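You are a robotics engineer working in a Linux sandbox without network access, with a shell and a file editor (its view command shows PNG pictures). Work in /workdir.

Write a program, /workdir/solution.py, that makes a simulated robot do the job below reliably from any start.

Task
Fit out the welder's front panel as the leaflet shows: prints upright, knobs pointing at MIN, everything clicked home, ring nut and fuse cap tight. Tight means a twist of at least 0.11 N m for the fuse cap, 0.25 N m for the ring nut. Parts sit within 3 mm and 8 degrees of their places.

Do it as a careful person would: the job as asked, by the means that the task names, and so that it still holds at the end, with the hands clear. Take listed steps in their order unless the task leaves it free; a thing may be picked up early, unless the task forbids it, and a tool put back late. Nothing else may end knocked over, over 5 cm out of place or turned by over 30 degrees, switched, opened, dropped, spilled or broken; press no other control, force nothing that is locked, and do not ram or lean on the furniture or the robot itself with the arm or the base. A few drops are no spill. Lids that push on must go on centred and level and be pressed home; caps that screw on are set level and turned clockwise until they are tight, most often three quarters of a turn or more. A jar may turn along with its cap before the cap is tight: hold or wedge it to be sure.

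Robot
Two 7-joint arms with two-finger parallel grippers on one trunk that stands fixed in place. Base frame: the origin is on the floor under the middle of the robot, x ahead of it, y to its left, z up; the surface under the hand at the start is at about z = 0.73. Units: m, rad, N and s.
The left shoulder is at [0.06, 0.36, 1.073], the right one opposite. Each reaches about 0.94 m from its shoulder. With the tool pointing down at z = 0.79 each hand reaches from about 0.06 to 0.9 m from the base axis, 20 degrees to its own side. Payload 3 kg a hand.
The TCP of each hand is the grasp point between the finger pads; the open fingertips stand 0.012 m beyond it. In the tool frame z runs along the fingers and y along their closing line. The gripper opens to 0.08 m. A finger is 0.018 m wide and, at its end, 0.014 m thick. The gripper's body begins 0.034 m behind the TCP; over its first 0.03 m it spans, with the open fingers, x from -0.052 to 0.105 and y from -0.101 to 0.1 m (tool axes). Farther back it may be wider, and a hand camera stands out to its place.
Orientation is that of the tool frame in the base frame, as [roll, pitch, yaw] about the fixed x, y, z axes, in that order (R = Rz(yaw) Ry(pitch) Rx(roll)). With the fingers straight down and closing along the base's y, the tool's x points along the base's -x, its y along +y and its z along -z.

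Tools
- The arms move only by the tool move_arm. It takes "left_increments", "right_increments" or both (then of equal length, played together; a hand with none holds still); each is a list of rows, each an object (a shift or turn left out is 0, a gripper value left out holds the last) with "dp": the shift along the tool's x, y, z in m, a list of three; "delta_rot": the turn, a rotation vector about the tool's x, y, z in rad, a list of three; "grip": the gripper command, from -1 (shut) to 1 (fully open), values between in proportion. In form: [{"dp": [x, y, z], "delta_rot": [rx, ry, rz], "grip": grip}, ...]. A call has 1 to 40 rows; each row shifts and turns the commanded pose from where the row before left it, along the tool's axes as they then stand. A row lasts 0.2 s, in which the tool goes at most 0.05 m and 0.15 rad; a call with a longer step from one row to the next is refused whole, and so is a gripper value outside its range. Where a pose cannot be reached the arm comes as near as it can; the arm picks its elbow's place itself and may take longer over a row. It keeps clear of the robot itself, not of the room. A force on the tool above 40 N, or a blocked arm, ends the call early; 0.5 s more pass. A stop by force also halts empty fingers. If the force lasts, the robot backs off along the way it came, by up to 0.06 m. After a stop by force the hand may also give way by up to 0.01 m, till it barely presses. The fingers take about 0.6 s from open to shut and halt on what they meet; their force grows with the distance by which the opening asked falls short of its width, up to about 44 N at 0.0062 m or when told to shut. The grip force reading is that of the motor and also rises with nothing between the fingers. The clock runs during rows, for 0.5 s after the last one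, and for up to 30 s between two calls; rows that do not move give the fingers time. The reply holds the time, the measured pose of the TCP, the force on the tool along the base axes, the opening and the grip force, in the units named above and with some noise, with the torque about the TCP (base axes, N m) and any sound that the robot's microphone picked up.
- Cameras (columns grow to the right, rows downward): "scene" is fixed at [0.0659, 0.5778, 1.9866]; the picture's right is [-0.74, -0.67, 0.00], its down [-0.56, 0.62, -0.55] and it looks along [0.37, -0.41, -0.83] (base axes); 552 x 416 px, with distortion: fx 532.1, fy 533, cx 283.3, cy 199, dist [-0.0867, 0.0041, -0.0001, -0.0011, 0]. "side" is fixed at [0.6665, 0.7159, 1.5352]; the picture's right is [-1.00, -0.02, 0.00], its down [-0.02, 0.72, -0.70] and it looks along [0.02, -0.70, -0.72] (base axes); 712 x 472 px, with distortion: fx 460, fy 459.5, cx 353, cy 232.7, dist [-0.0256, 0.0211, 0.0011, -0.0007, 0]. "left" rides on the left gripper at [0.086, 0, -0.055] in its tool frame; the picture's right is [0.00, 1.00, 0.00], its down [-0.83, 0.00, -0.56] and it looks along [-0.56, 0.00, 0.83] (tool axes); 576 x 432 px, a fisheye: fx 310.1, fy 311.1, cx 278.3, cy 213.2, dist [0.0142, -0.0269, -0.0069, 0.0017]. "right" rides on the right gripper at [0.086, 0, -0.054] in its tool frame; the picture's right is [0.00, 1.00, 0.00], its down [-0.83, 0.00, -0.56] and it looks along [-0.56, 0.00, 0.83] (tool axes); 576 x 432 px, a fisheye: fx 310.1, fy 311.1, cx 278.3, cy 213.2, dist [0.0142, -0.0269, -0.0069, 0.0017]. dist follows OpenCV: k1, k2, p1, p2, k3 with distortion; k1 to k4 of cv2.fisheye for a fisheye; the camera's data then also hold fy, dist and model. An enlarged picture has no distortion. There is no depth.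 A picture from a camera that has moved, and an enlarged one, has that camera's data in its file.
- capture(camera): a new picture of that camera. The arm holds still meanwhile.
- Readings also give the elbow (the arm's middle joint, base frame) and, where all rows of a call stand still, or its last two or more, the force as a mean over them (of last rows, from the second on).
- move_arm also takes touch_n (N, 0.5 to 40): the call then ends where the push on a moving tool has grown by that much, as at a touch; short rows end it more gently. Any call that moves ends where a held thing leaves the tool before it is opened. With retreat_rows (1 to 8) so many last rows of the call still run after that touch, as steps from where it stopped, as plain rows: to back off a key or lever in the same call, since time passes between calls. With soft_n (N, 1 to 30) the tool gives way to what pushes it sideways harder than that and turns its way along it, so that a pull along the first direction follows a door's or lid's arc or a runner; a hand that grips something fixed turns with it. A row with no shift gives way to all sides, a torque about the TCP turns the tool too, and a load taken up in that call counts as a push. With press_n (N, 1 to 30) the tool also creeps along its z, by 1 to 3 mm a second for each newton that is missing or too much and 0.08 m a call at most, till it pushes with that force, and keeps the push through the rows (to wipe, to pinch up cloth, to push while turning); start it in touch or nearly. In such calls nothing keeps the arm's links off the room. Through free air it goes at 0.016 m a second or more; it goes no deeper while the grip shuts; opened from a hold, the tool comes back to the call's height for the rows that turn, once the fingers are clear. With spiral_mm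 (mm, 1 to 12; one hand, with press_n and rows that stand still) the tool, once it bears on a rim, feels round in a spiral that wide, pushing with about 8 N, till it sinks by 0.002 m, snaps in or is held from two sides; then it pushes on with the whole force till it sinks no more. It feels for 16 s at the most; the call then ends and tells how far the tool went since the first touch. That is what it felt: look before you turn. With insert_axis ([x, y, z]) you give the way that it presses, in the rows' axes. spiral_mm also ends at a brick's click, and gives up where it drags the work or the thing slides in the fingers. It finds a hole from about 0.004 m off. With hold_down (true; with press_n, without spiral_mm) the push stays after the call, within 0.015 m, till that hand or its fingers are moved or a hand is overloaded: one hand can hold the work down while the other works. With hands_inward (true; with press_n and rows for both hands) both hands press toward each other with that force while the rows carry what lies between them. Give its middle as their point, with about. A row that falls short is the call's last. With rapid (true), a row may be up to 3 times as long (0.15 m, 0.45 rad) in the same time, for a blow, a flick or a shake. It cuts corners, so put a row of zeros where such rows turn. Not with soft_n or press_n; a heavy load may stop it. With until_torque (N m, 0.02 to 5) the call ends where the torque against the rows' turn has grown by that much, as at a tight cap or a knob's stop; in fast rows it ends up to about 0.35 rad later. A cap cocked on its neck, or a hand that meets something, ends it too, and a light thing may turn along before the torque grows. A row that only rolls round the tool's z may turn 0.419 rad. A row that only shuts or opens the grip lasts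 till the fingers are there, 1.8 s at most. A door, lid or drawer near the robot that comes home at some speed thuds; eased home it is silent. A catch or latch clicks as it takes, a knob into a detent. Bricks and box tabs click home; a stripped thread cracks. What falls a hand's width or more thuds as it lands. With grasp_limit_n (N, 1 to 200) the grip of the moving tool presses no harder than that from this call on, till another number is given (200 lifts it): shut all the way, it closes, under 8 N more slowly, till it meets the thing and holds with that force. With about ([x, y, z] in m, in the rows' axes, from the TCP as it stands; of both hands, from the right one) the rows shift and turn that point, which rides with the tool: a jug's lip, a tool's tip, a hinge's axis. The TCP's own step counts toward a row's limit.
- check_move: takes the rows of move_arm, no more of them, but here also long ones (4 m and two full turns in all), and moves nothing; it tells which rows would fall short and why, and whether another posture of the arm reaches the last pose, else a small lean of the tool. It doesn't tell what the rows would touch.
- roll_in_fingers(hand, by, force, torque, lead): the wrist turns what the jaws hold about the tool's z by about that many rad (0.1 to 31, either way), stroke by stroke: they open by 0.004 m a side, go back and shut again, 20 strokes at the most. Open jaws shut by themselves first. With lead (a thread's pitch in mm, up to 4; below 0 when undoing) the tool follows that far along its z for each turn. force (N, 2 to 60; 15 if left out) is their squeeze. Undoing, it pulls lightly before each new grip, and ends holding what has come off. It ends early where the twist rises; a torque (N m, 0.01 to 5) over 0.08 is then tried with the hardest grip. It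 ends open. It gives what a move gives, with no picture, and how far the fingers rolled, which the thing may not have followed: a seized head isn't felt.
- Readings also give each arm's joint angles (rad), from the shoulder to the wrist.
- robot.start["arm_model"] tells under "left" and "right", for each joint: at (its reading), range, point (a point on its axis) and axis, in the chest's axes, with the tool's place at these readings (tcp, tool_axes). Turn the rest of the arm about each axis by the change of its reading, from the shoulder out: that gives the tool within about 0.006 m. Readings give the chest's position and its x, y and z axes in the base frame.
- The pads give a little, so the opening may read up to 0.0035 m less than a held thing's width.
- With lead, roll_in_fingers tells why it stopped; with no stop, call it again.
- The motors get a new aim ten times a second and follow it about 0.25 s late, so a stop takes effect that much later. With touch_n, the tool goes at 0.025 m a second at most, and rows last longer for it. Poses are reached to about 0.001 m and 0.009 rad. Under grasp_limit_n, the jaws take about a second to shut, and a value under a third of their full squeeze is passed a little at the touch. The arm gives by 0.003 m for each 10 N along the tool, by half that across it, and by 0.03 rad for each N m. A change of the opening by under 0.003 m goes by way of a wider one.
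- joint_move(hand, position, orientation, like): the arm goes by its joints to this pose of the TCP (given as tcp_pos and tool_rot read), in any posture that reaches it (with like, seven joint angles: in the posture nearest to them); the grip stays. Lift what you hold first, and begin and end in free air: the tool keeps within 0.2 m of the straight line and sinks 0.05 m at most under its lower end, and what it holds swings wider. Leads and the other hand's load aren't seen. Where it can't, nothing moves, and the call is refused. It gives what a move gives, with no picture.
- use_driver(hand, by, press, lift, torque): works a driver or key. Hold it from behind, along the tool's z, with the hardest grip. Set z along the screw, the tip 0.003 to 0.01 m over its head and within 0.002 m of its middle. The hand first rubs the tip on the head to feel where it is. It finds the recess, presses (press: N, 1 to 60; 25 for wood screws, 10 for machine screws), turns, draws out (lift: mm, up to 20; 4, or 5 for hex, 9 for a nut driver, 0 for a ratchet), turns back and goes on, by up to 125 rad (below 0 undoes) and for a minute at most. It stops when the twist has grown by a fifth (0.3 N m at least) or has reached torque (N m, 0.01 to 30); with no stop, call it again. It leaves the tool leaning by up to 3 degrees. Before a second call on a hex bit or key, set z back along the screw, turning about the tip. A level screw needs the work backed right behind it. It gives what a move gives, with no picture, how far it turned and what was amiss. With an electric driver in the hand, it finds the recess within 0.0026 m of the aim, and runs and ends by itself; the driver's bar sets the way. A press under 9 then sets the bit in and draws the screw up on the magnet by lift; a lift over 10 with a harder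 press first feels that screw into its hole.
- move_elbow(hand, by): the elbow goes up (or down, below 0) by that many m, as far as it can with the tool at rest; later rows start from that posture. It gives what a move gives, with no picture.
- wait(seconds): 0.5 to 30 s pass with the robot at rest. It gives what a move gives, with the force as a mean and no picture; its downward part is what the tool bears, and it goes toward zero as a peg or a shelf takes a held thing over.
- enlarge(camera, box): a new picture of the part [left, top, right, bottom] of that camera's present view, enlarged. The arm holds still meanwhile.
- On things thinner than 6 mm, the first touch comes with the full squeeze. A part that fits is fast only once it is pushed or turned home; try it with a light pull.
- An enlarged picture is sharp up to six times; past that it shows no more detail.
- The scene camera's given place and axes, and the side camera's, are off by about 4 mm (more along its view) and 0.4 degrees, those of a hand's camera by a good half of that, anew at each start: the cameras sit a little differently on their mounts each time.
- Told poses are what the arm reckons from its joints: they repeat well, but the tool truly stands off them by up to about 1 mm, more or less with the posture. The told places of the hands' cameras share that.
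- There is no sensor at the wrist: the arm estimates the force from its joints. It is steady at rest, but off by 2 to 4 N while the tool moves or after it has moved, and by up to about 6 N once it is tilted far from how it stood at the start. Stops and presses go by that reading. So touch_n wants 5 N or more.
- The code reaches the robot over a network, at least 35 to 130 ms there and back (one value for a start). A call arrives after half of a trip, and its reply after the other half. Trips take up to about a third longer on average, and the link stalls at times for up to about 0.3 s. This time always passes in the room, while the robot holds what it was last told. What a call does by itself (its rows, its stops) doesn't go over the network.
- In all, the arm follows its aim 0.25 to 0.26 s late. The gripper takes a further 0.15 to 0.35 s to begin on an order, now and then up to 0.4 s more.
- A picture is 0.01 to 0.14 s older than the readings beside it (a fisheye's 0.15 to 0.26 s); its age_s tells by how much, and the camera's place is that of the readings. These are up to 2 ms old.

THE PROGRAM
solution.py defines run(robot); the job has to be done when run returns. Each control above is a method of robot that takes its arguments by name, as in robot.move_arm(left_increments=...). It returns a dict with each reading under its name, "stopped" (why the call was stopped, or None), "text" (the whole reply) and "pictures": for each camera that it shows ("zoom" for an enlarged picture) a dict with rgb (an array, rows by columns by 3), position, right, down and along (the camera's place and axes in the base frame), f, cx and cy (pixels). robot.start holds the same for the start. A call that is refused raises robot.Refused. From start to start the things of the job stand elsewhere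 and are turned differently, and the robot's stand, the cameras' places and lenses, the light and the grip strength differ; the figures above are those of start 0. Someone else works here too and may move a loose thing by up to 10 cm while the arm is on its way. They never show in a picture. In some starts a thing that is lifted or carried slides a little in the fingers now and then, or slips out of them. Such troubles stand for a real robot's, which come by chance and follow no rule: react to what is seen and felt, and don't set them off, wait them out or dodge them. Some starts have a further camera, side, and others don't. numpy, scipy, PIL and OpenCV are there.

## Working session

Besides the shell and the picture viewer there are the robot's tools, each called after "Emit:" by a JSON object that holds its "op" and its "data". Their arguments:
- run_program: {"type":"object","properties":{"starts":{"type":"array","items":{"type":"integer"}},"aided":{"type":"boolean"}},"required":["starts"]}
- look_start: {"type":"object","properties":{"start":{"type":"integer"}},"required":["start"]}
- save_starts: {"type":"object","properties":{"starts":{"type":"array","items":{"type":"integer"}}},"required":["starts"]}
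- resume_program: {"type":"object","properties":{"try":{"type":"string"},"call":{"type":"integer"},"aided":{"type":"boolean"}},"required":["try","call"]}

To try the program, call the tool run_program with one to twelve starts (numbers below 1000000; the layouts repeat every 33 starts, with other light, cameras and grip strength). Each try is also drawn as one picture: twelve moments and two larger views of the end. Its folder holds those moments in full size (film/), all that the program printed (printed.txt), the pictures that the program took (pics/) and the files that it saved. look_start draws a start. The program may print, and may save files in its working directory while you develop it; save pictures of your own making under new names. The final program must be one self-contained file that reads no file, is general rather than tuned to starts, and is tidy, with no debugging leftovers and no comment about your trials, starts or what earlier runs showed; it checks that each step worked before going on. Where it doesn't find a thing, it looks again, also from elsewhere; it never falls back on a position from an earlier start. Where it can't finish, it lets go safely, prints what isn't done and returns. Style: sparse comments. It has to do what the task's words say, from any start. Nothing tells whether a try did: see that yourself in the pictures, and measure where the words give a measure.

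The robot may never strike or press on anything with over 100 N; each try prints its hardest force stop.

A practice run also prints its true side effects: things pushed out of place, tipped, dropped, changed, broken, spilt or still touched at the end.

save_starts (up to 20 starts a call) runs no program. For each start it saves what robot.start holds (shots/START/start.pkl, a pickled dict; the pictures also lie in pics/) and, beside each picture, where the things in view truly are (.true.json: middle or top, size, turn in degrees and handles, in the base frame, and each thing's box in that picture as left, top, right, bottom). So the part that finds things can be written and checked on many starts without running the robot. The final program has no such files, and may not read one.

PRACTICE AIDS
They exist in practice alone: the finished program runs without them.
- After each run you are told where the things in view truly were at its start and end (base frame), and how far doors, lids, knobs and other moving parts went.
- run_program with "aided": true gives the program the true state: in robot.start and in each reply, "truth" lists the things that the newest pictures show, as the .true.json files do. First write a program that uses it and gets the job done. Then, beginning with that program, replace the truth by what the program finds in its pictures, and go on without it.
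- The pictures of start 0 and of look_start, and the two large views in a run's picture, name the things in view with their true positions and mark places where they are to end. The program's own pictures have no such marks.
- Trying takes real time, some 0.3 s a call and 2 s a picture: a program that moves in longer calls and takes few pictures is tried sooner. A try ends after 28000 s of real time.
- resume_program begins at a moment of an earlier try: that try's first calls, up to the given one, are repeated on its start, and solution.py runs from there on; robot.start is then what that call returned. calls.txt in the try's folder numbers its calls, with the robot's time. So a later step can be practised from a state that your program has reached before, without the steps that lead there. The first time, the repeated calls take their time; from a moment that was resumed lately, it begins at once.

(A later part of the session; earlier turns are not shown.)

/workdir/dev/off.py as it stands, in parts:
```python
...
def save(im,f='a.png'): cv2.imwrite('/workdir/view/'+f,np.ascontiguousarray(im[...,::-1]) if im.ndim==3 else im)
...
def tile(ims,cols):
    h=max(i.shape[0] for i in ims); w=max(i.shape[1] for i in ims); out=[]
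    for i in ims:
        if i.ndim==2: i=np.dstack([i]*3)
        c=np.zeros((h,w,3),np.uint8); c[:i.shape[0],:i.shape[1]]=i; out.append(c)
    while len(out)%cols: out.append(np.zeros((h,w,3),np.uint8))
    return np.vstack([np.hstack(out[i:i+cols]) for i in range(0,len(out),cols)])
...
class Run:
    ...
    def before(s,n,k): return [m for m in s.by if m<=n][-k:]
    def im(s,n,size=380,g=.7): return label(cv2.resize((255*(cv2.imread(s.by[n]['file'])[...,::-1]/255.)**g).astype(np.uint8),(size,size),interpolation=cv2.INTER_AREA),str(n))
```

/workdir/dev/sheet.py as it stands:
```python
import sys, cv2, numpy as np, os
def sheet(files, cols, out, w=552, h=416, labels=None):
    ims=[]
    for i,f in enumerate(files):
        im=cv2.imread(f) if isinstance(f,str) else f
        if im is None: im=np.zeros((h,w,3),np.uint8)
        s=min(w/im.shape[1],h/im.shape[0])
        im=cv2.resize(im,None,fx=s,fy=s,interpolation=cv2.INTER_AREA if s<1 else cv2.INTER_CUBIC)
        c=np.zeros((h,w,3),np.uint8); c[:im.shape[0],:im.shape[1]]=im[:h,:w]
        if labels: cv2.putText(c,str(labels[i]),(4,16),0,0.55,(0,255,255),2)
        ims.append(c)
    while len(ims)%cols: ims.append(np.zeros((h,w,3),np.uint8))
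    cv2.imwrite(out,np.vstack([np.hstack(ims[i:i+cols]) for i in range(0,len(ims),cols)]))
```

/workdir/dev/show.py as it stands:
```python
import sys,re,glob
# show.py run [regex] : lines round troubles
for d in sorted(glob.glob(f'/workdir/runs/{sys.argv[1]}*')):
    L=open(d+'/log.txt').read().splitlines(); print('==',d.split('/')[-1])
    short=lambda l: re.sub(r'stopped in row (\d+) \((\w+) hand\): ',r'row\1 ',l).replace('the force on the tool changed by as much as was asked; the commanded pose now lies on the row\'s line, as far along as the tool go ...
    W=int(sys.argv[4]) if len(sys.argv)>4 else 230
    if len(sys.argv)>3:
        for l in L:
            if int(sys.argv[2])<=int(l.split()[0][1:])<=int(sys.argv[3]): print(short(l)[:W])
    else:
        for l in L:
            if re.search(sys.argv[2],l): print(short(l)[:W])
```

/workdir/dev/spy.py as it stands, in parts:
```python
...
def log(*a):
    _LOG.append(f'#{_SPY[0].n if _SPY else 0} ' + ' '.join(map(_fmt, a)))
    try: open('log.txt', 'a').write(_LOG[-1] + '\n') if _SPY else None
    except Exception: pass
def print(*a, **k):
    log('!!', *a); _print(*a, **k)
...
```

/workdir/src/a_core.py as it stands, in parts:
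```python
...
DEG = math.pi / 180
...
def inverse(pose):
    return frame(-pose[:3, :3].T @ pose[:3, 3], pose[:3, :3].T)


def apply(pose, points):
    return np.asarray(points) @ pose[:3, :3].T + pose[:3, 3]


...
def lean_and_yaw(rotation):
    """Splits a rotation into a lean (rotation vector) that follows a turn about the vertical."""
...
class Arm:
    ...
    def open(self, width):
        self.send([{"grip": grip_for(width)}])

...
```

```bash
cd /workdir; python3 dev/show.py 032_start302 255 480 330; python3 dev/show.py 032_start325 232 400 240
```

```text
== 032_start302
#255 last look 82/82/w663 e-0.1,-0.2 y0.6 bare 0.01 there 0.96 alone [0.7836 -0.2057 0]
#255 turned 60/60/w216 e0.5,-0.4 y0.3
#261 grip 21.8 of 22.3 [0.7, -2, 1.4]
#266 in hand fuse cap [[0.5522 -0.4738 -0.0004], tilt, 1, yaw, -96]
#270 insert None [-0.3309 0.4025 0.3782]  21.8 [-2.7, -2.8, 11.3] 
#274 roll 12.01 None None [0.6042 -0.2738 0.7959]
#275 roll 6.789 the twist at the wrist rose to the torque asked for None [0.604 -0.2737 0.7956]
#278 turn fuse cap 4 -86
#285   . joint_move right [-1.13, 1.31, 1.47, 2.18, -1.42, 1.35, -3.64]
#287   . joint_move right [-1.13, 1.31, 1.47, 2.18, -1.42, 1.35, -3.64]
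#289   . joint_move right [-1.13, 1.31, 1.47, 2.18, -1.42, 1.35, -3.64]
#291   . joint_move right [-1.13, 1.31, 1.47, 2.18, -1.42, 1.35, -3.64]
#294   . joint_move right [-1.14, 1.39, 1.5, 2.18, -1.48, 1.42, -3.64]
#296   . joint_move right [-1.14, 1.39, 1.5, 2.18, -1.48, 1.42, -3.64]
#298   . joint_move right [-1.14, 1.37, 1.49, 2.18, -1.46, 1.4, -3.64]
#300   . joint_move right [-1.14, 1.37, 1.49, 2.18, -1.46, 1.4, -3.64]
#303   . joint_move right [-1.14, 1.53, 1.56, 2.17, -1.56, 1.55, -3.65]
#305   . joint_move right [-1.14, 1.52, 1.55, 2.17, -1.55, 1.53, -3.65]
#307   . joint_move right [-1.14, 1.52, 1.55, 2.17, -1.55, 1.53, -3.65]
#309   . joint_move right [-1.14, 1.52, 1.55, 2.17, -1.55, 1.53, -3.65]
#312   . joint_move right [-1.14, 1.52, 1.55, 2.17, -1.55, 1.53, -3.65]
#314   . joint_move right [-1.14, 1.52, 1.55, 2.17, -1.55, 1.53, -3.65]
#316   . joint_move right [-1.14, 1.52, 1.55, 2.17, -1.55, 1.53, -3.65]
#318   . joint_move right [-1.14, 1.52, 1.55, 2.17, -1.55, 1.53, -3.65]
#321   . joint_move right [-1.14, 1.52, 1.55, 2.17, -1.55, 1.53, -3.65]
#323   . joint_move right [-1.14, 1.52, 1.55, 2.17, -1.55, 1.53, -3.65]
#325   . joint_move right [-1.14, 1.52, 1.55, 2.17, -1.55, 1.53, -3.65]
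#327   . joint_move right [-1.14, 1.52, 1.55, 2.17, -1.55, 1.53, -3.65]
#330   . joint_move right [-1.14, 1.52, 1.55, 2.17, -1.55, 1.53, -3.65]
#332   . joint_move right [-1.14, 1.52, 1.55, 2.17, -1.55, 1.53, -3.65]
#334   . joint_move right [-1.14, 1.52, 1.55, 2.17, -1.55, 1.53, -3.65]
#336   . joint_move right [-1.14, 1.52, 1.55, 2.17, -1.55, 1.53, -3.65]
#338   . move_arm None row3 the force on the tool passed its limit at 40 N (the readings are from after the stop) [[0.583, -0.255, 0.789]]
#341   . joint_move right [-1.15, 1.48, 1.54, 2.17, -1.53, 1.5, -3.64]
#343   . joint_move right [-1.15, 1.48, 1.54, 2.17, -1.53, 1.5, -3.64]
#345   . joint_move right [-1.15, 1.48, 1.54, 2.17, -1.53, 1.5, -3.64]
#347   . joint_move right [-1.15, 1.48, 1.54, 2.17, -1.53, 1.5, -3.64]
#350   . joint_move right [-1.15, 1.48, 1.54, 2.17, -1.53, 1.5, -3.64]
#352   . joint_move right [-1.15, 1.48, 1.54, 2.17, -1.53, 1.5, -3.64]
#354   . joint_move right [-1.15, 1.48, 1.54, 2.17, -1.53, 1.5, -3.64]
#356   . joint_move right [-1.15, 1.48, 1.54, 2.17, -1.53, 1.5, -3.64]
#359   . joint_move right [-1.15, 1.48, 1.54, 2.17, -1.53, 1.5, -3.64]
#361   . joint_move right [-1.15, 1.48, 1.54, 2.17, -1.53, 1.5, -3.64]
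#363   . joint_move right [-1.15, 1.48, 1.54, 2.17, -1.53, 1.5, -3.64]
#365   . joint_move right [-1.15, 1.48, 1.54, 2.17, -1.53, 1.5, -3.64]
#368   . joint_move right [-1.15, 1.48, 1.54, 2.17, -1.53, 1.5, -3.64]
#370   . joint_move right [-1.15, 1.48, 1.54, 2.17, -1.53, 1.5, -3.64]
#372   . joint_move right [-1.15, 1.48, 1.54, 2.17, -1.53, 1.5, -3.64]
#374   . joint_move right [-1.15, 1.48, 1.54, 2.17, -1.53, 1.5, -3.64]
#377   . joint_move right [-1.15, 1.48, 1.54, 2.17, -1.53, 1.5, -3.64]
#379   . joint_move right [-1.15, 1.48, 1.54, 2.17, -1.53, 1.5, -3.64]
#381   . joint_move right [-1.15, 1.48, 1.54, 2.17, -1.53, 1.5, -3.64]
#383   . joint_move right [-1.15, 1.48, 1.54, 2.17, -1.53, 1.5, -3.64]
#386   . joint_move right [-1.15, 1.48, 1.54, 2.17, -1.53, 1.5, -3.64]
#388   . joint_move right [-1.15, 1.48, 1.54, 2.17, -1.53, 1.5, -3.64]
#390   . joint_move right [-1.15, 1.48, 1.54, 2.17, -1.53, 1.5, -3.64]
#392   . joint_move right [-1.15, 1.48, 1.54, 2.17, -1.53, 1.5, -3.64]
#395   . joint_move right [-1.15, 1.48, 1.54, 2.17, -1.53, 1.5, -3.64]
#397   . joint_move right [-1.15, 1.48, 1.54, 2.17, -1.53, 1.5, -3.64]
#399   . joint_move right [-1.15, 1.48, 1.54, 2.17, -1.53, 1.5, -3.64]
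#401   . joint_move right [-1.15, 1.48, 1.54, 2.17, -1.53, 1.5, -3.64]
#404   . joint_move right [-1.15, 1.48, 1.54, 2.17, -1.53, 1.5, -3.64]
#406   . joint_move right [-1.15, 1.48, 1.54, 2.17, -1.53, 1.5, -3.64]
#408   . joint_move right [-1.15, 1.48, 1.54, 2.17, -1.53, 1.5, -3.64]
#410   . joint_move right [-1.15, 1.48, 1.54, 2.17, -1.53, 1.5, -3.64]
#413   . joint_move right [-1.15, 1.48, 1.54, 2.17, -1.53, 1.5, -3.64]
#415   . joint_move right [-1.15, 1.48, 1.54, 2.17, -1.53, 1.5, -3.64]
#417   . joint_move right [-1.15, 1.48, 1.54, 2.17, -1.53, 1.5, -3.64]
#419   . joint_move right [-1.15, 1.48, 1.54, 2.17, -1.53, 1.5, -3.64]
#422   . joint_move right [-1.13, 1.38, 1.43, 2.16, -1.5, 1.36, -3.64]
#424   . joint_move right [-1.13, 1.4, 1.44, 2.16, -1.51, 1.37, -3.64]
#426   . joint_move right [-1.13, 1.4, 1.44, 2.16, -1.51, 1.37, -3.64]
#428   . joint_move right [-1.13, 1.4, 1.44, 2.16, -1.51, 1.37, -3.64]
#429 !! the fuse cap cannot be carried there
#430   . move_arm None row11 touch [[0.585, -0.259, 0.79]]
#432 !! the fuse cap went on with the fuse cap askew
#434   . joint_move right [-1.2, 1.36, 1.64, 2.21, -1.37, 1.51, -3.64]
#436   . joint_move right [-1.2, 1.35, 1.64, 2.21, -1.36, 1.5, -3.64]
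#438   . joint_move right [-1.2, 1.35, 1.64, 2.21, -1.36, 1.5, -3.64]
#440   . joint_move right [-1.2, 1.35, 1.64, 2.21, -1.36, 1.5, -3.64]
#443   . joint_move right [-1.22, 1.32, 1.7, 2.22, -1.3, 1.53, -3.64]
#445   . joint_move right [-1.22, 1.32, 1.7, 2.22, -1.3, 1.53, -3.64]
#447   . joint_move right [-1.22, 1.32, 1.7, 2.22, -1.3, 1.53, -3.64]
#449   . joint_move right [-1.22, 1.32, 1.7, 2.22, -1.3, 1.53, -3.64]
#451   . joint_move right [-0.16, -0.44, 0.13, 2.18, 0.06, 1.4, -0.05]
#460 search vom:56/95/w747 e1.3,-0.9 T82/81 amm:71/95/w1145 e-0.0,0.0 y0.1 gar:80/91/w912 e-0.1,0.5 y0.3 por:61/89/w663 e0.2,0.2 y-0.7 rel:43/81/w101 e0.2,-1.0 ovl:61/92/w189 e0.2,-1.1 inb:97/96/w1261 e0.3,-1.2 toc:77/85/w1157 e1.8,-0.4 y-11.1 rin:87/87/w2074 e0.1,-0.6 fuf:116/116/w9075 e0.1,0.4 T90/90 fuc:81/81/w522 FAR@0.575,0
#462   . joint_move right [-0.17, -0.45, 0.13, 2.19, 0.06, 1.39, -0.05]
#468 inspect fuse cap right 3 [fuse cap:80/80/w671 FAR@0.575,0.007 T97/0, fuse cap:76/76/w648 FAR@0.575,0.006 T71/0, voltage knob:85/33/w611 e0.0,-0.3 T100/99]
#470   . joint_move right [-0.16, -0.45, 0.13, 2.19, 0.06, 1.39, -0.05]
#471 plan fuse cap right stage 15.8 pitch 85 at [0.0 8.0 4.0] w 22 open 34 rel 34 goal [0.4103 -0.14 0.7412] tilt 90
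#473 last look 88/88/w505 FAR@0.575,0.007 T97/0 bare 0.00 there 0.92 alone [-0.645 -0.8612 0]
#478 grip 28.4 of 22.4 [-1.7, -2.7, 0.7]
#480   . move_arm thud row11 the held thing left the tool [[0.413, -0.137, 0.834]]
== 032_start325
#234 last look 92/92/w918 e-0.4,-0.2 y-0.1 bare 0.00 there 0.98 alone [0.442 0.1056 0]
#234 turned 60/60/w216 e-0.2,-0.0 y0.5
#240 grip 21.6 of 22.3 [0.3, -1.3, -2.2]
#245 in hand fuse cap [[0.8235 -0.1782 -0.6], tilt, 0, yaw, -97]
#249 insert None [-0.0502 0.2456 0.5831]  21.6 [-5.4, -3, 11.6] 
#253 roll 12.01 None None [0.6535 -0.1235 0.7943]
#254 roll 6.528 the twist at the wrist rose to the torque asked for None [0.6535 -0.1245 0.7919]
#257 turn fuse cap -6 -97
#267   . move_arm None row5 touch [[0.439, -0.081, 0.753]]
#268 put down [0.7 -0.7 1] None
#270 !! the fuse cap went on with the fuse cap askew
#272   . joint_move right [-0.16, -0.45, 0.13, 2.19, 0.06, 1.39, -0.05]
#278 inspect fuse cap left 3 [fuse cap:99/99/w3218 e-1.3,0.1 y-0.8, fuse cap:95/95/w1666 e-1.7,0.3 T179/0, fuse cap:95/95/w1657 e-1.7,0.3 T178/0]
#279 plan fuse cap left final 0.3 pitch 0 at [0.0 0.0 22.0] w 22 open 34 rel 34 goal [0.6526 -0.1234 0.7749] tilt 0
#281 last look 97/97/w1091 e-1.3,0.1 y-0.8 bare 0.02 there 1.07 alone [-1.059 -0.3119 0]
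#281 turned 60/60/w216 e-2.3,-0.1 y0.9
#287 grip 21.9 of 22.2 [0.3, 0.6, -2.8]
#292 in hand fuse cap [[-2.2 -0.0 0.6], tilt, 0, yaw, -97]
#296 insert None [0.7 -1.0 2.6]  21.9 [-4.3, 3.7, 12.4] 
#300 roll 0 the jaws are shut, and hold nothing None [0.6531 -0.1231 0.7975]
#301 roll 0 the jaws are shut, and hold nothing None [0.6531 -0.1231 0.7975]
#302 roll 0 the jaws are shut, and hold nothing None [0.6531 -0.1231 0.7975]
#303 roll 0 the jaws are shut, and hold nothing None [0.6531 -0.1231 0.7975]
#307 !! the fuse cap slipped out of the fingers
#313 inspect fuse cap left 3 [ring nut:48/48/w350 FAR@0.632,-0.121 T95/0, gas rocker:55/35/w212 FAR@0.632,-0.123 T155/0, gas rocker:55/35/w212 FAR@0.632,-0.123 T155/0]
#315   . joint_move left [-0.15, -0.45, 0.12, 2.19, 0.06, 1.39, -0.05]
#322   . joint_move right [-0.35, 0.41, 0.5, 2.02, 0.06, 0.76, -1.42]
#324   . joint_move right [0.09, 0.37, 0.03, 2.01, 0.32, 0.79, -1.6]
#329 search vom:86/96/w2073 e-1.1,-0.7 y-0.2 amm:80/97/w1854 e-1.9,-0.6 y-0.8 gar:90/97/w1133 e-1.6,-0.0 y-0.1 por:77/97/w1037 e-1.5,-0.7 y0.4 rel:53/85/w128 e0.7,-0.8 ovl:40/78/w120 e-0.5,0.7 inb:81/81/w989 e-0.7,-0.1 toc:86/98/w1179 e-0.5
#331   . joint_move right [-0.16, -0.45, 0.13, 2.19, 0.06, 1.39, -0.05]
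#351   . joint_move left [-0.16, -0.45, 0.13, 2.19, 0.05, 1.39, -0.05]
#369 search vom:83/96/w2024 e-1.6,-0.2 y0.2 amm:77/97/w1714 e-2.1,-0.7 y-0.8 gar:90/97/w1166 e-1.3,0.4 y-0.3 por:79/97/w1075 e-1.4,-0.6 y-0.0 rel:48/92/w151 e0.5,-1.7 ovl:69/93/w240 e-0.1,0.1 inb:97/96/w1213 e-1.0,-0.4 toc:85/98/w1157 e-0.4
#376 inspect fuse cap right 3 [fuse cap:120/120/w4173 e-1.1,0.3 T86/88, fuse cap:107/107/w638 e0.2,0.2 T96/88, fuse cap:92/92/w135 e-0.8,-0.2 T14/88]
#378   . joint_move right [-0.16, -0.45, 0.13, 2.19, 0.06, 1.39, -0.05]
#379 plan fuse cap left stage 7.0 pitch 65 at [-4.0 6.9 20.0] w 22 open 34 rel 29 goal [0.444 -0.08 0.7319] tilt 10
#381 last look 101/101/w1086 e-1.1,0.3 T86/88 bare 0.00 there 1.45 alone [-1.4 1.1 0.0]
#386 grip 21.8 of 22.4 [0.7, 0.7, -0.7]
#389 put down [0.1975 -0 0.6805] None
#397 inspect fuse cap left 3 [fuse cap:103/103/w3637 e-1.5,0.2 y1.3, fuse cap:95/95/w1246 e-1.9,0.5 T179/0, fuse cap:95/95/w1241 e-1.9,0.4 T178/0]
#398 plan fuse cap left final 0.2 pitch 0 at [0.0 0.0 22.0] w 22 open 34 rel 34 goal [0.6526 -0.1234 0.7749] tilt 0
#400 last look 98/98/w1113 e-1.5,0.2 y1.3 bare 0.01 there 1.08 alone [-0.3061 0.5551 0]
#400 turned 60/60/w216 e-1.8,0.5 y0.3
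```

```bash
cd /workdir; sed -n 140,251p src/c_bench.py; cat dev/off.py
```

```text
        start[7:19] = np.concatenate([hands[name].correction for name in HANDS])
        fit = least_squares(misfit, start, x_scale=MM, max_nfev=15)
        panel, own = panels(fit.x)
        for name, mount in zip(HANDS, fit.x[7:19].reshape(2, 6)):
            hands[name].correction = mount
        for view in views:
            view.place(view.arm.correction)
    DEBUG['cal'] = fit, sightings #DEV
    return panel, own


def mat_seen(views):
    """Cells of the bench where some view shows bare mat."""
    points = BENCH.points(TABLE_Z)
    best = np.zeros(BENCH.shape, np.float32)
    for view in views:
        values, seen = like(MAT, 0.14)(view, points)
        best = np.maximum(best, values * seen)
    return opened(best > 0.5, 10 * MM)


def mat_extent(mat):
    """The near, far, right and left limits of the mat; there may be walls beyond them."""
    broad = opened(mat, 40 * MM)
    rows, columns = np.nonzero(broad.sum(1) > 40)[0], np.nonzero(broad.sum(0) > 40)[0]
    if not len(rows) or not len(columns):
        raise Trouble("the bench is not in view")
    (near, right, _), (far, left, _) = BENCH.at([(rows[0], columns[0]), (rows[-1], columns[-1])], 0)
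    return near, far, right, left


def heights_of(parts):
    tops = np.zeros(BENCH.shape, np.float32)
    bodies = [apply(part.pose, body) for part in parts for body in part.shape.bodies]
    for body in sorted(bodies, key=lambda body: body[:, 2].max()):
        BENCH.fill(tops, body, body[:, 2].max())
    return tops


class Bench:
    """Heights of everything but the loose parts."""

    def __init__(self, views, panel):
        points = BENCH.points(TABLE_Z)
        mat = mat_seen(views)
        self.pose, self.taken = panel, np.zeros(BENCH.shape, bool)
        self.near, self.far, self.right, self.left = mat_extent(mat)
        self.inside = ((points[..., :2] > (self.near + 0.02, self.right + 0.015))
                       & (points[..., :2] < (self.far - 0.03, self.left - 0.015))).all(-1)
        local = np.abs(apply(inverse(panel), points)[..., :2]) / MM
        self.jig = (local < (158, 118)).all(-1)
        self.panel = (local < (135, 105)).all(-1)
        self.boards = self.find_boards(views, (local < (520, 260)).all(-1) & ~self.jig)
        self.floor = np.full(BENCH.shape, TABLE_Z, np.float32)
        self.floor[self.jig] = TABLE_Z + 7 * MM
        self.floor[(local < (145, 103)).all(-1)] = PANEL_Z - 5 * MM
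        self.floor[self.panel] = PANEL_Z
        self.floor[self.boards] = BOARD_Z
        for x, y, radius, height in PANEL_FITTINGS:
            BENCH.fill(self.floor, apply(panel, (disc(2 * radius, 0) + (x, y, 0)) * MM), PANEL_Z + height * MM)

        covered = ~mat & ~grown(self.jig | self.boards, 14 * MM)
        covered |= ~opened(~covered, 30 * MM) & ~grown(self.jig | self.boards, 60 * MM)
        self.foreign = ndimage.binary_opening(covered, np.ones((35, 35)))
        behind = self.foreign & (points[..., 0] > panel[0, 3] + 0.125)
        self.floor[self.foreign] = TABLE_Z + 50 * MM
        # A tent card rises steeply from its front edge.
        rise = np.cumsum(behind, 0) * BENCH.cell * 3.0
        self.floor[behind] = TABLE_Z + np.clip(rise, 0.01, 0.275)[behind]
        x, y, _ = np.moveaxis(points, -1, 0)
        self.floor[(x > self.far + 0.01) | (y < self.right - 0.005) | (y > self.left + 0.005)] = 2.0
        self.unfitted = self.floor

    def fix(self, parts):
        """Counts the mounted parts among the fixed things."""
        tops = heights_of([part for part in parts if part.mounted])
        self.floor, self.taken = np.maximum(self.unfitted, tops), grown(tops > 0, 4 * MM)

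    def height(self, points, heights=None):
        heights = self.floor if heights is None else heights
        cells = np.round(BENCH.cells(points)).astype(int)
        return heights[np.clip(cells[..., 0], 0, BENCH.shape[0] - 1), np.clip(cells[..., 1], 0, BENCH.shape[1] - 1)]

    def in_sight(self, points, eye):
        rays = eye - points
        rays /= np.linalg.norm(rays, axis=-1, keepdims=True)
        clear = np.ones(points.shape[:-1], bool)
        for distance in (0.004, 0.012, 0.022, 0.035, 0.08, 0.15):
            passing = points + rays * distance
            clear &= passing[..., 2] > self.height(passing) - 2 * MM
        return clear

    def find_boards(self, views, region):
        beige = blend(views, BENCH, BOARD_Z, like(BOARD, 0.07)) > 0.4
        labels, count = ndimage.label(opened(ndimage.binary_fill_holes(beige & region), 24 * MM))
        boards = np.zeros(BENCH.shape, np.uint8)
        for label in range(1, count + 1):
            cells = np.argwhere(labels == label)
            box = cv2.minAreaRect(cells.astype(np.float32))
            if len(cells) * BENCH.cell ** 2 > 0.03 and max(box[1]) * BENCH.cell < 0.24:
                BENCH.fill(boards, BENCH.at(cv2.boxPoints(box), 0), 1)
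        return boards > 0


def disc(diameter, z, count=20):
    angles = np.arange(count) * 2 * math.pi / count
    return np.column_stack([np.cos(angles) * diameter / 2, np.sin(angles) * diameter / 2, np.full(count, z)])


# What stands up from the panel: x, y, radius, height (mm).
PANEL_FITTINGS = [(32, -60, 20, 10), (104, -56, 11, 8), (-88, 4, 6, 14), (-18, 4, 6, 14),
                  (-141, 41, 10, 6), (141, 41, 10, 6), (-141, -26, 10, 6), (141, -26, 10, 6)]
import sys,glob,json,pickle,os
import numpy as np,cv2
cv2.setNumThreads(1)
sys.path.insert(0,'/workdir/dev')
from sheet import sheet
for f in sorted(glob.glob('/workdir/src/*.py')): exec(compile(open(f).read(),f,'exec'))
exec(open('/workdir/dev/spy.py').read()); print=_print
np.set_printoptions(precision=3,suppress=True,linewidth=170)
def loadpic(f):
    c=json.load(open(f[:-4]+'.json')); c['rgb']=cv2.imread(f)[:,:,::-1].copy(); return c
def files(run): return sorted(glob.glob(f'/workdir/runs/{run}/pics/*.png'),key=lambda f:int(f.split('/')[-1].split('_')[0]))
MOUNT=frame([0.086,0,-0.0545],np.array([[0,1,0],[-0.8277,0,-0.5612],[-0.5612,0,0.8277]]).T)
class Fake:
    def __init__(s,name): s.name=name; s.correction=np.zeros(6); s.opening=.08; s.mat_tones=[]
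def survey(start):
    run=f'011_start{start}'; log=pickle.load(open(f'/workdir/runs/{run}/log.pkl','rb'))
    fs=[f for f in files(run) if not f.split('/')[-1].startswith('000')]
    V=[];truth={}; arms={h:Fake(h) for h in HANDS}
    for f,r in zip(fs,log):
        h=f.split('_')[-1][:-4]; a=arms[h]
        p=loadpic(f); a.pose=camera_frame(p)@inverse(MOUNT)
        V.append(View(p,a)); truth.update({t['name']:t for t in r['truth']})
    return V,truth
STARTS=[33,35,37,38,39,50,51,52,53,57,59,60]
def save(im,f='a.png'): cv2.imwrite('/workdir/view/'+f,np.ascontiguousarray(im[...,::-1]) if im.ndim==3 else im)
def up(im): return np.ascontiguousarray(im[::-1,::-1])
def tile(ims,cols):
    h=max(i.shape[0] for i in ims); w=max(i.shape[1] for i in ims); out=[]
    for i in ims:
        if i.ndim==2: i=np.dstack([i]*3)
        c=np.zeros((h,w,3),np.uint8); c[:i.shape[0],:i.shape[1]]=i; out.append(c)
    while len(out)%cols: out.append(np.zeros((h,w,3),np.uint8))
    return np.vstack([np.hstack(out[i:i+cols]) for i in range(0,len(out),cols)])
HE0={'right':np.array([1.65,-3.15,-0.39,-1.61,1.36,-2.65])/1000,'left':np.array([1.12,-0.52,-5.34,-2.14,-1.06,0.71])/1000}
def mkview(f,h,opening=.08,he=None,hues=None):
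    a=Fake(h); p=loadpic(f); a.pose=camera_frame(p)@inverse(MOUNT); a.opening=opening
    if he is not None: a.correction=he
    if hues is not None: a.mat_hues=list(hues)
    return View(p,a)
def overlay(v,shape,pose,size=300,rad=None,g=.7):
    c=apply(pose,shape.middle); d=v.position-c; d/=np.linalg.norm(d); x=np.cross(v.pose[:3,1],d); x/=np.linalg.norm(x)
    plane=frame(c,np.column_stack([x,np.cross(d,x),d])); rad=rad or shape.radius*1.35
    p=Patch(v,plane,rad,rad*2/size); off=(np.indices(p.seen.shape)[::-1]-p.half)*p.cell
    im,ok=v.resample(v.rgb,apply(plane,np.dstack([*off,0*off[0]]))); im=(255*(im/255.)**g).astype(np.uint8); im[~ok,0]=np.minimum(im[~ok,0].astype(int)+40,255)
    L=p.render(shape,pose); e=(L!=np.roll(L,1,0))|(L!=np.roll(L,1,1)); im[e]=(255,0,255); return im[:size,:size][:,::-1].copy()
def label(im,t,y=14): im=np.ascontiguousarray(im); cv2.putText(im,t,(3,y),0,.45,(255,255,0),1,cv2.LINE_AA); return im
PARTS={p.name:p for p in leaflet_steps()}; PARTS['panel fuse']=PARTS['fuse']
def truepose(t): return frame([*t['centre'][:2],t['foot_top_z'][0]],yawed(t['yaw']*DEG))
class Run:
    def __init__(s,run):
        s.dir=glob.glob(f'/workdir/runs/{run}*')[0]; d=pickle.load(open(s.dir+'/data.pkl','rb')); s.__dict__.update(d)
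        fs=[f for f in files(s.dir.split('/')[-1]) if not f.split('/')[-1].startswith('000')]
        assert len(fs)==len(s.pics),(len(fs),len(s.pics))
        s.by={p['n']:dict(p,file=f) for p,f in zip(s.pics,fs)}
        s.B=Bench.__new__(Bench); s.B.pose=s.panel; s.B.taken=np.zeros(BENCH.shape,bool); s.B.__dict__.update(d['bench'])
    def view(s,n):
        p=s.by[n]; a=Fake(p['hand']); a.pose=p['pose']; a.opening=p['opening']; a.correction=p['correction']; a.mat_tones=list(p['tones']) if 'tones' in p else [np.r_[4.45,p['hues']]]*9
        return View(loadpic(p['file']),a)
    def before(s,n,k): return [m for m in s.by if m<=n][-k:]
    def im(s,n,size=380,g=.7): return label(cv2.resize((255*(cv2.imread(s.by[n]['file'])[...,::-1]/255.)**g).astype(np.uint8),(size,size),interpolation=cv2.INTER_AREA),str(n))
```

```bash
cd /workdir; export OMP_NUM_THREADS=1; rm -f view/a.png; cat > /tmp/t.py <<'E'
exec(open('/workdir/dev/off.py').read())
import re,ast
ims=[]
for run,n in (('032_start304',231),('032_start307',174),('032_start319',157),('032_start325',210)):
    R=Run(run); L=open(R.dir+'/log.txt').read().splitlines()
    ins=[l for l in L if ' inspect fuse ' in l and int(l.split()[0][1:])<=n][-1]; k=int(ins.split()[0][1:])
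    t=[ast.literal_eval(re.match(r'#\d+ AGAIN (\{.*)',l)[1]) for l in L if re.match(r'#\d+ AGAIN \{',l) and int(l.split()[0][1:])<=n][-1]
    print(run,ins[:150],t, 'local',apply(inverse(R.panel),t['centre'])*1000, 'panel',R.panel[:3,3], lean_and_yaw(R.panel[:3,:3])[1]/DEG)
    ims+=[R.im(j,300) for j in R.before(k,3)]
save(tile(ims,6))
E
python3 /tmp/t.py
```

```text
032_start304 #231 inspect fuse right 3 [fuse:33/33/w305 e-2.0,-4.5,z-2.5 T90/90, fuse:32/32/w269 e0.9,-4.4,z-2.6 T90/90] {'name': 'panel fuse', 'centre': [0.666, -0.32, 0.741], 'size': [0.006, 0.006, 0.032], 'yaw': 91.0, 'tilt': 90, 'foot_top_z': [0.737, 0.745]} local [149.538 -44.227 -29.528] panel [ 0.71  -0.17   0.771] -89.88479620059617
032_start307 #174 inspect fuse right 3 [fuse:84/84/w3687 e0.0,-0.4 T90/90, fuse:84/84/w3547 e0.2,-0.5 T90/90] {'name': 'panel fuse', 'centre': [0.602, -0.298, 0.733], 'size': [0.006, 0.006, 0.032], 'yaw': -91.0, 'tilt': 90, 'foot_top_z': [0.729, 0.737]} local [178.109 -58.468 -37.319] panel [ 0.66 -0.12  0.77] -89.74869372947407
032_start319 #157 inspect fuse right 3 [fuse:77/77/w2911 e0.1,-1.1 T90/90, fuse:77/77/w2796 e0.1,-1.3 T90/90] {'name': 'panel fuse', 'centre': [0.693, -0.249, 0.733], 'size': [0.006, 0.006, 0.032], 'yaw': 63.0, 'tilt': 90, 'foot_top_z': [0.729, 0.737]} local [179.177 -67.486 -37.567] panel [ 0.76  -0.07   0.771] -89.78831154498044
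032_start325 #210 inspect fuse right 3 [fuse:128/128/w12050 e-1.0,-0.0 T90/90, fuse:128/128/w11846 e-0.9,-0.0 T91/90, fuse:127/127/w11562 e-1.0,-0.1 T90/90] {'name': 'panel fuse', 'centre': [0.571, -0.127, 0.733], 'size': [0.006, 0.006, 0.032], 'yaw': -11.0, 'tilt': 90, 'foot_top_z': [0.729, 0.737]} local [ 107.219 -138.27   -37.394] panel [ 0.709 -0.02   0.77 ] -89.97977098686701
```

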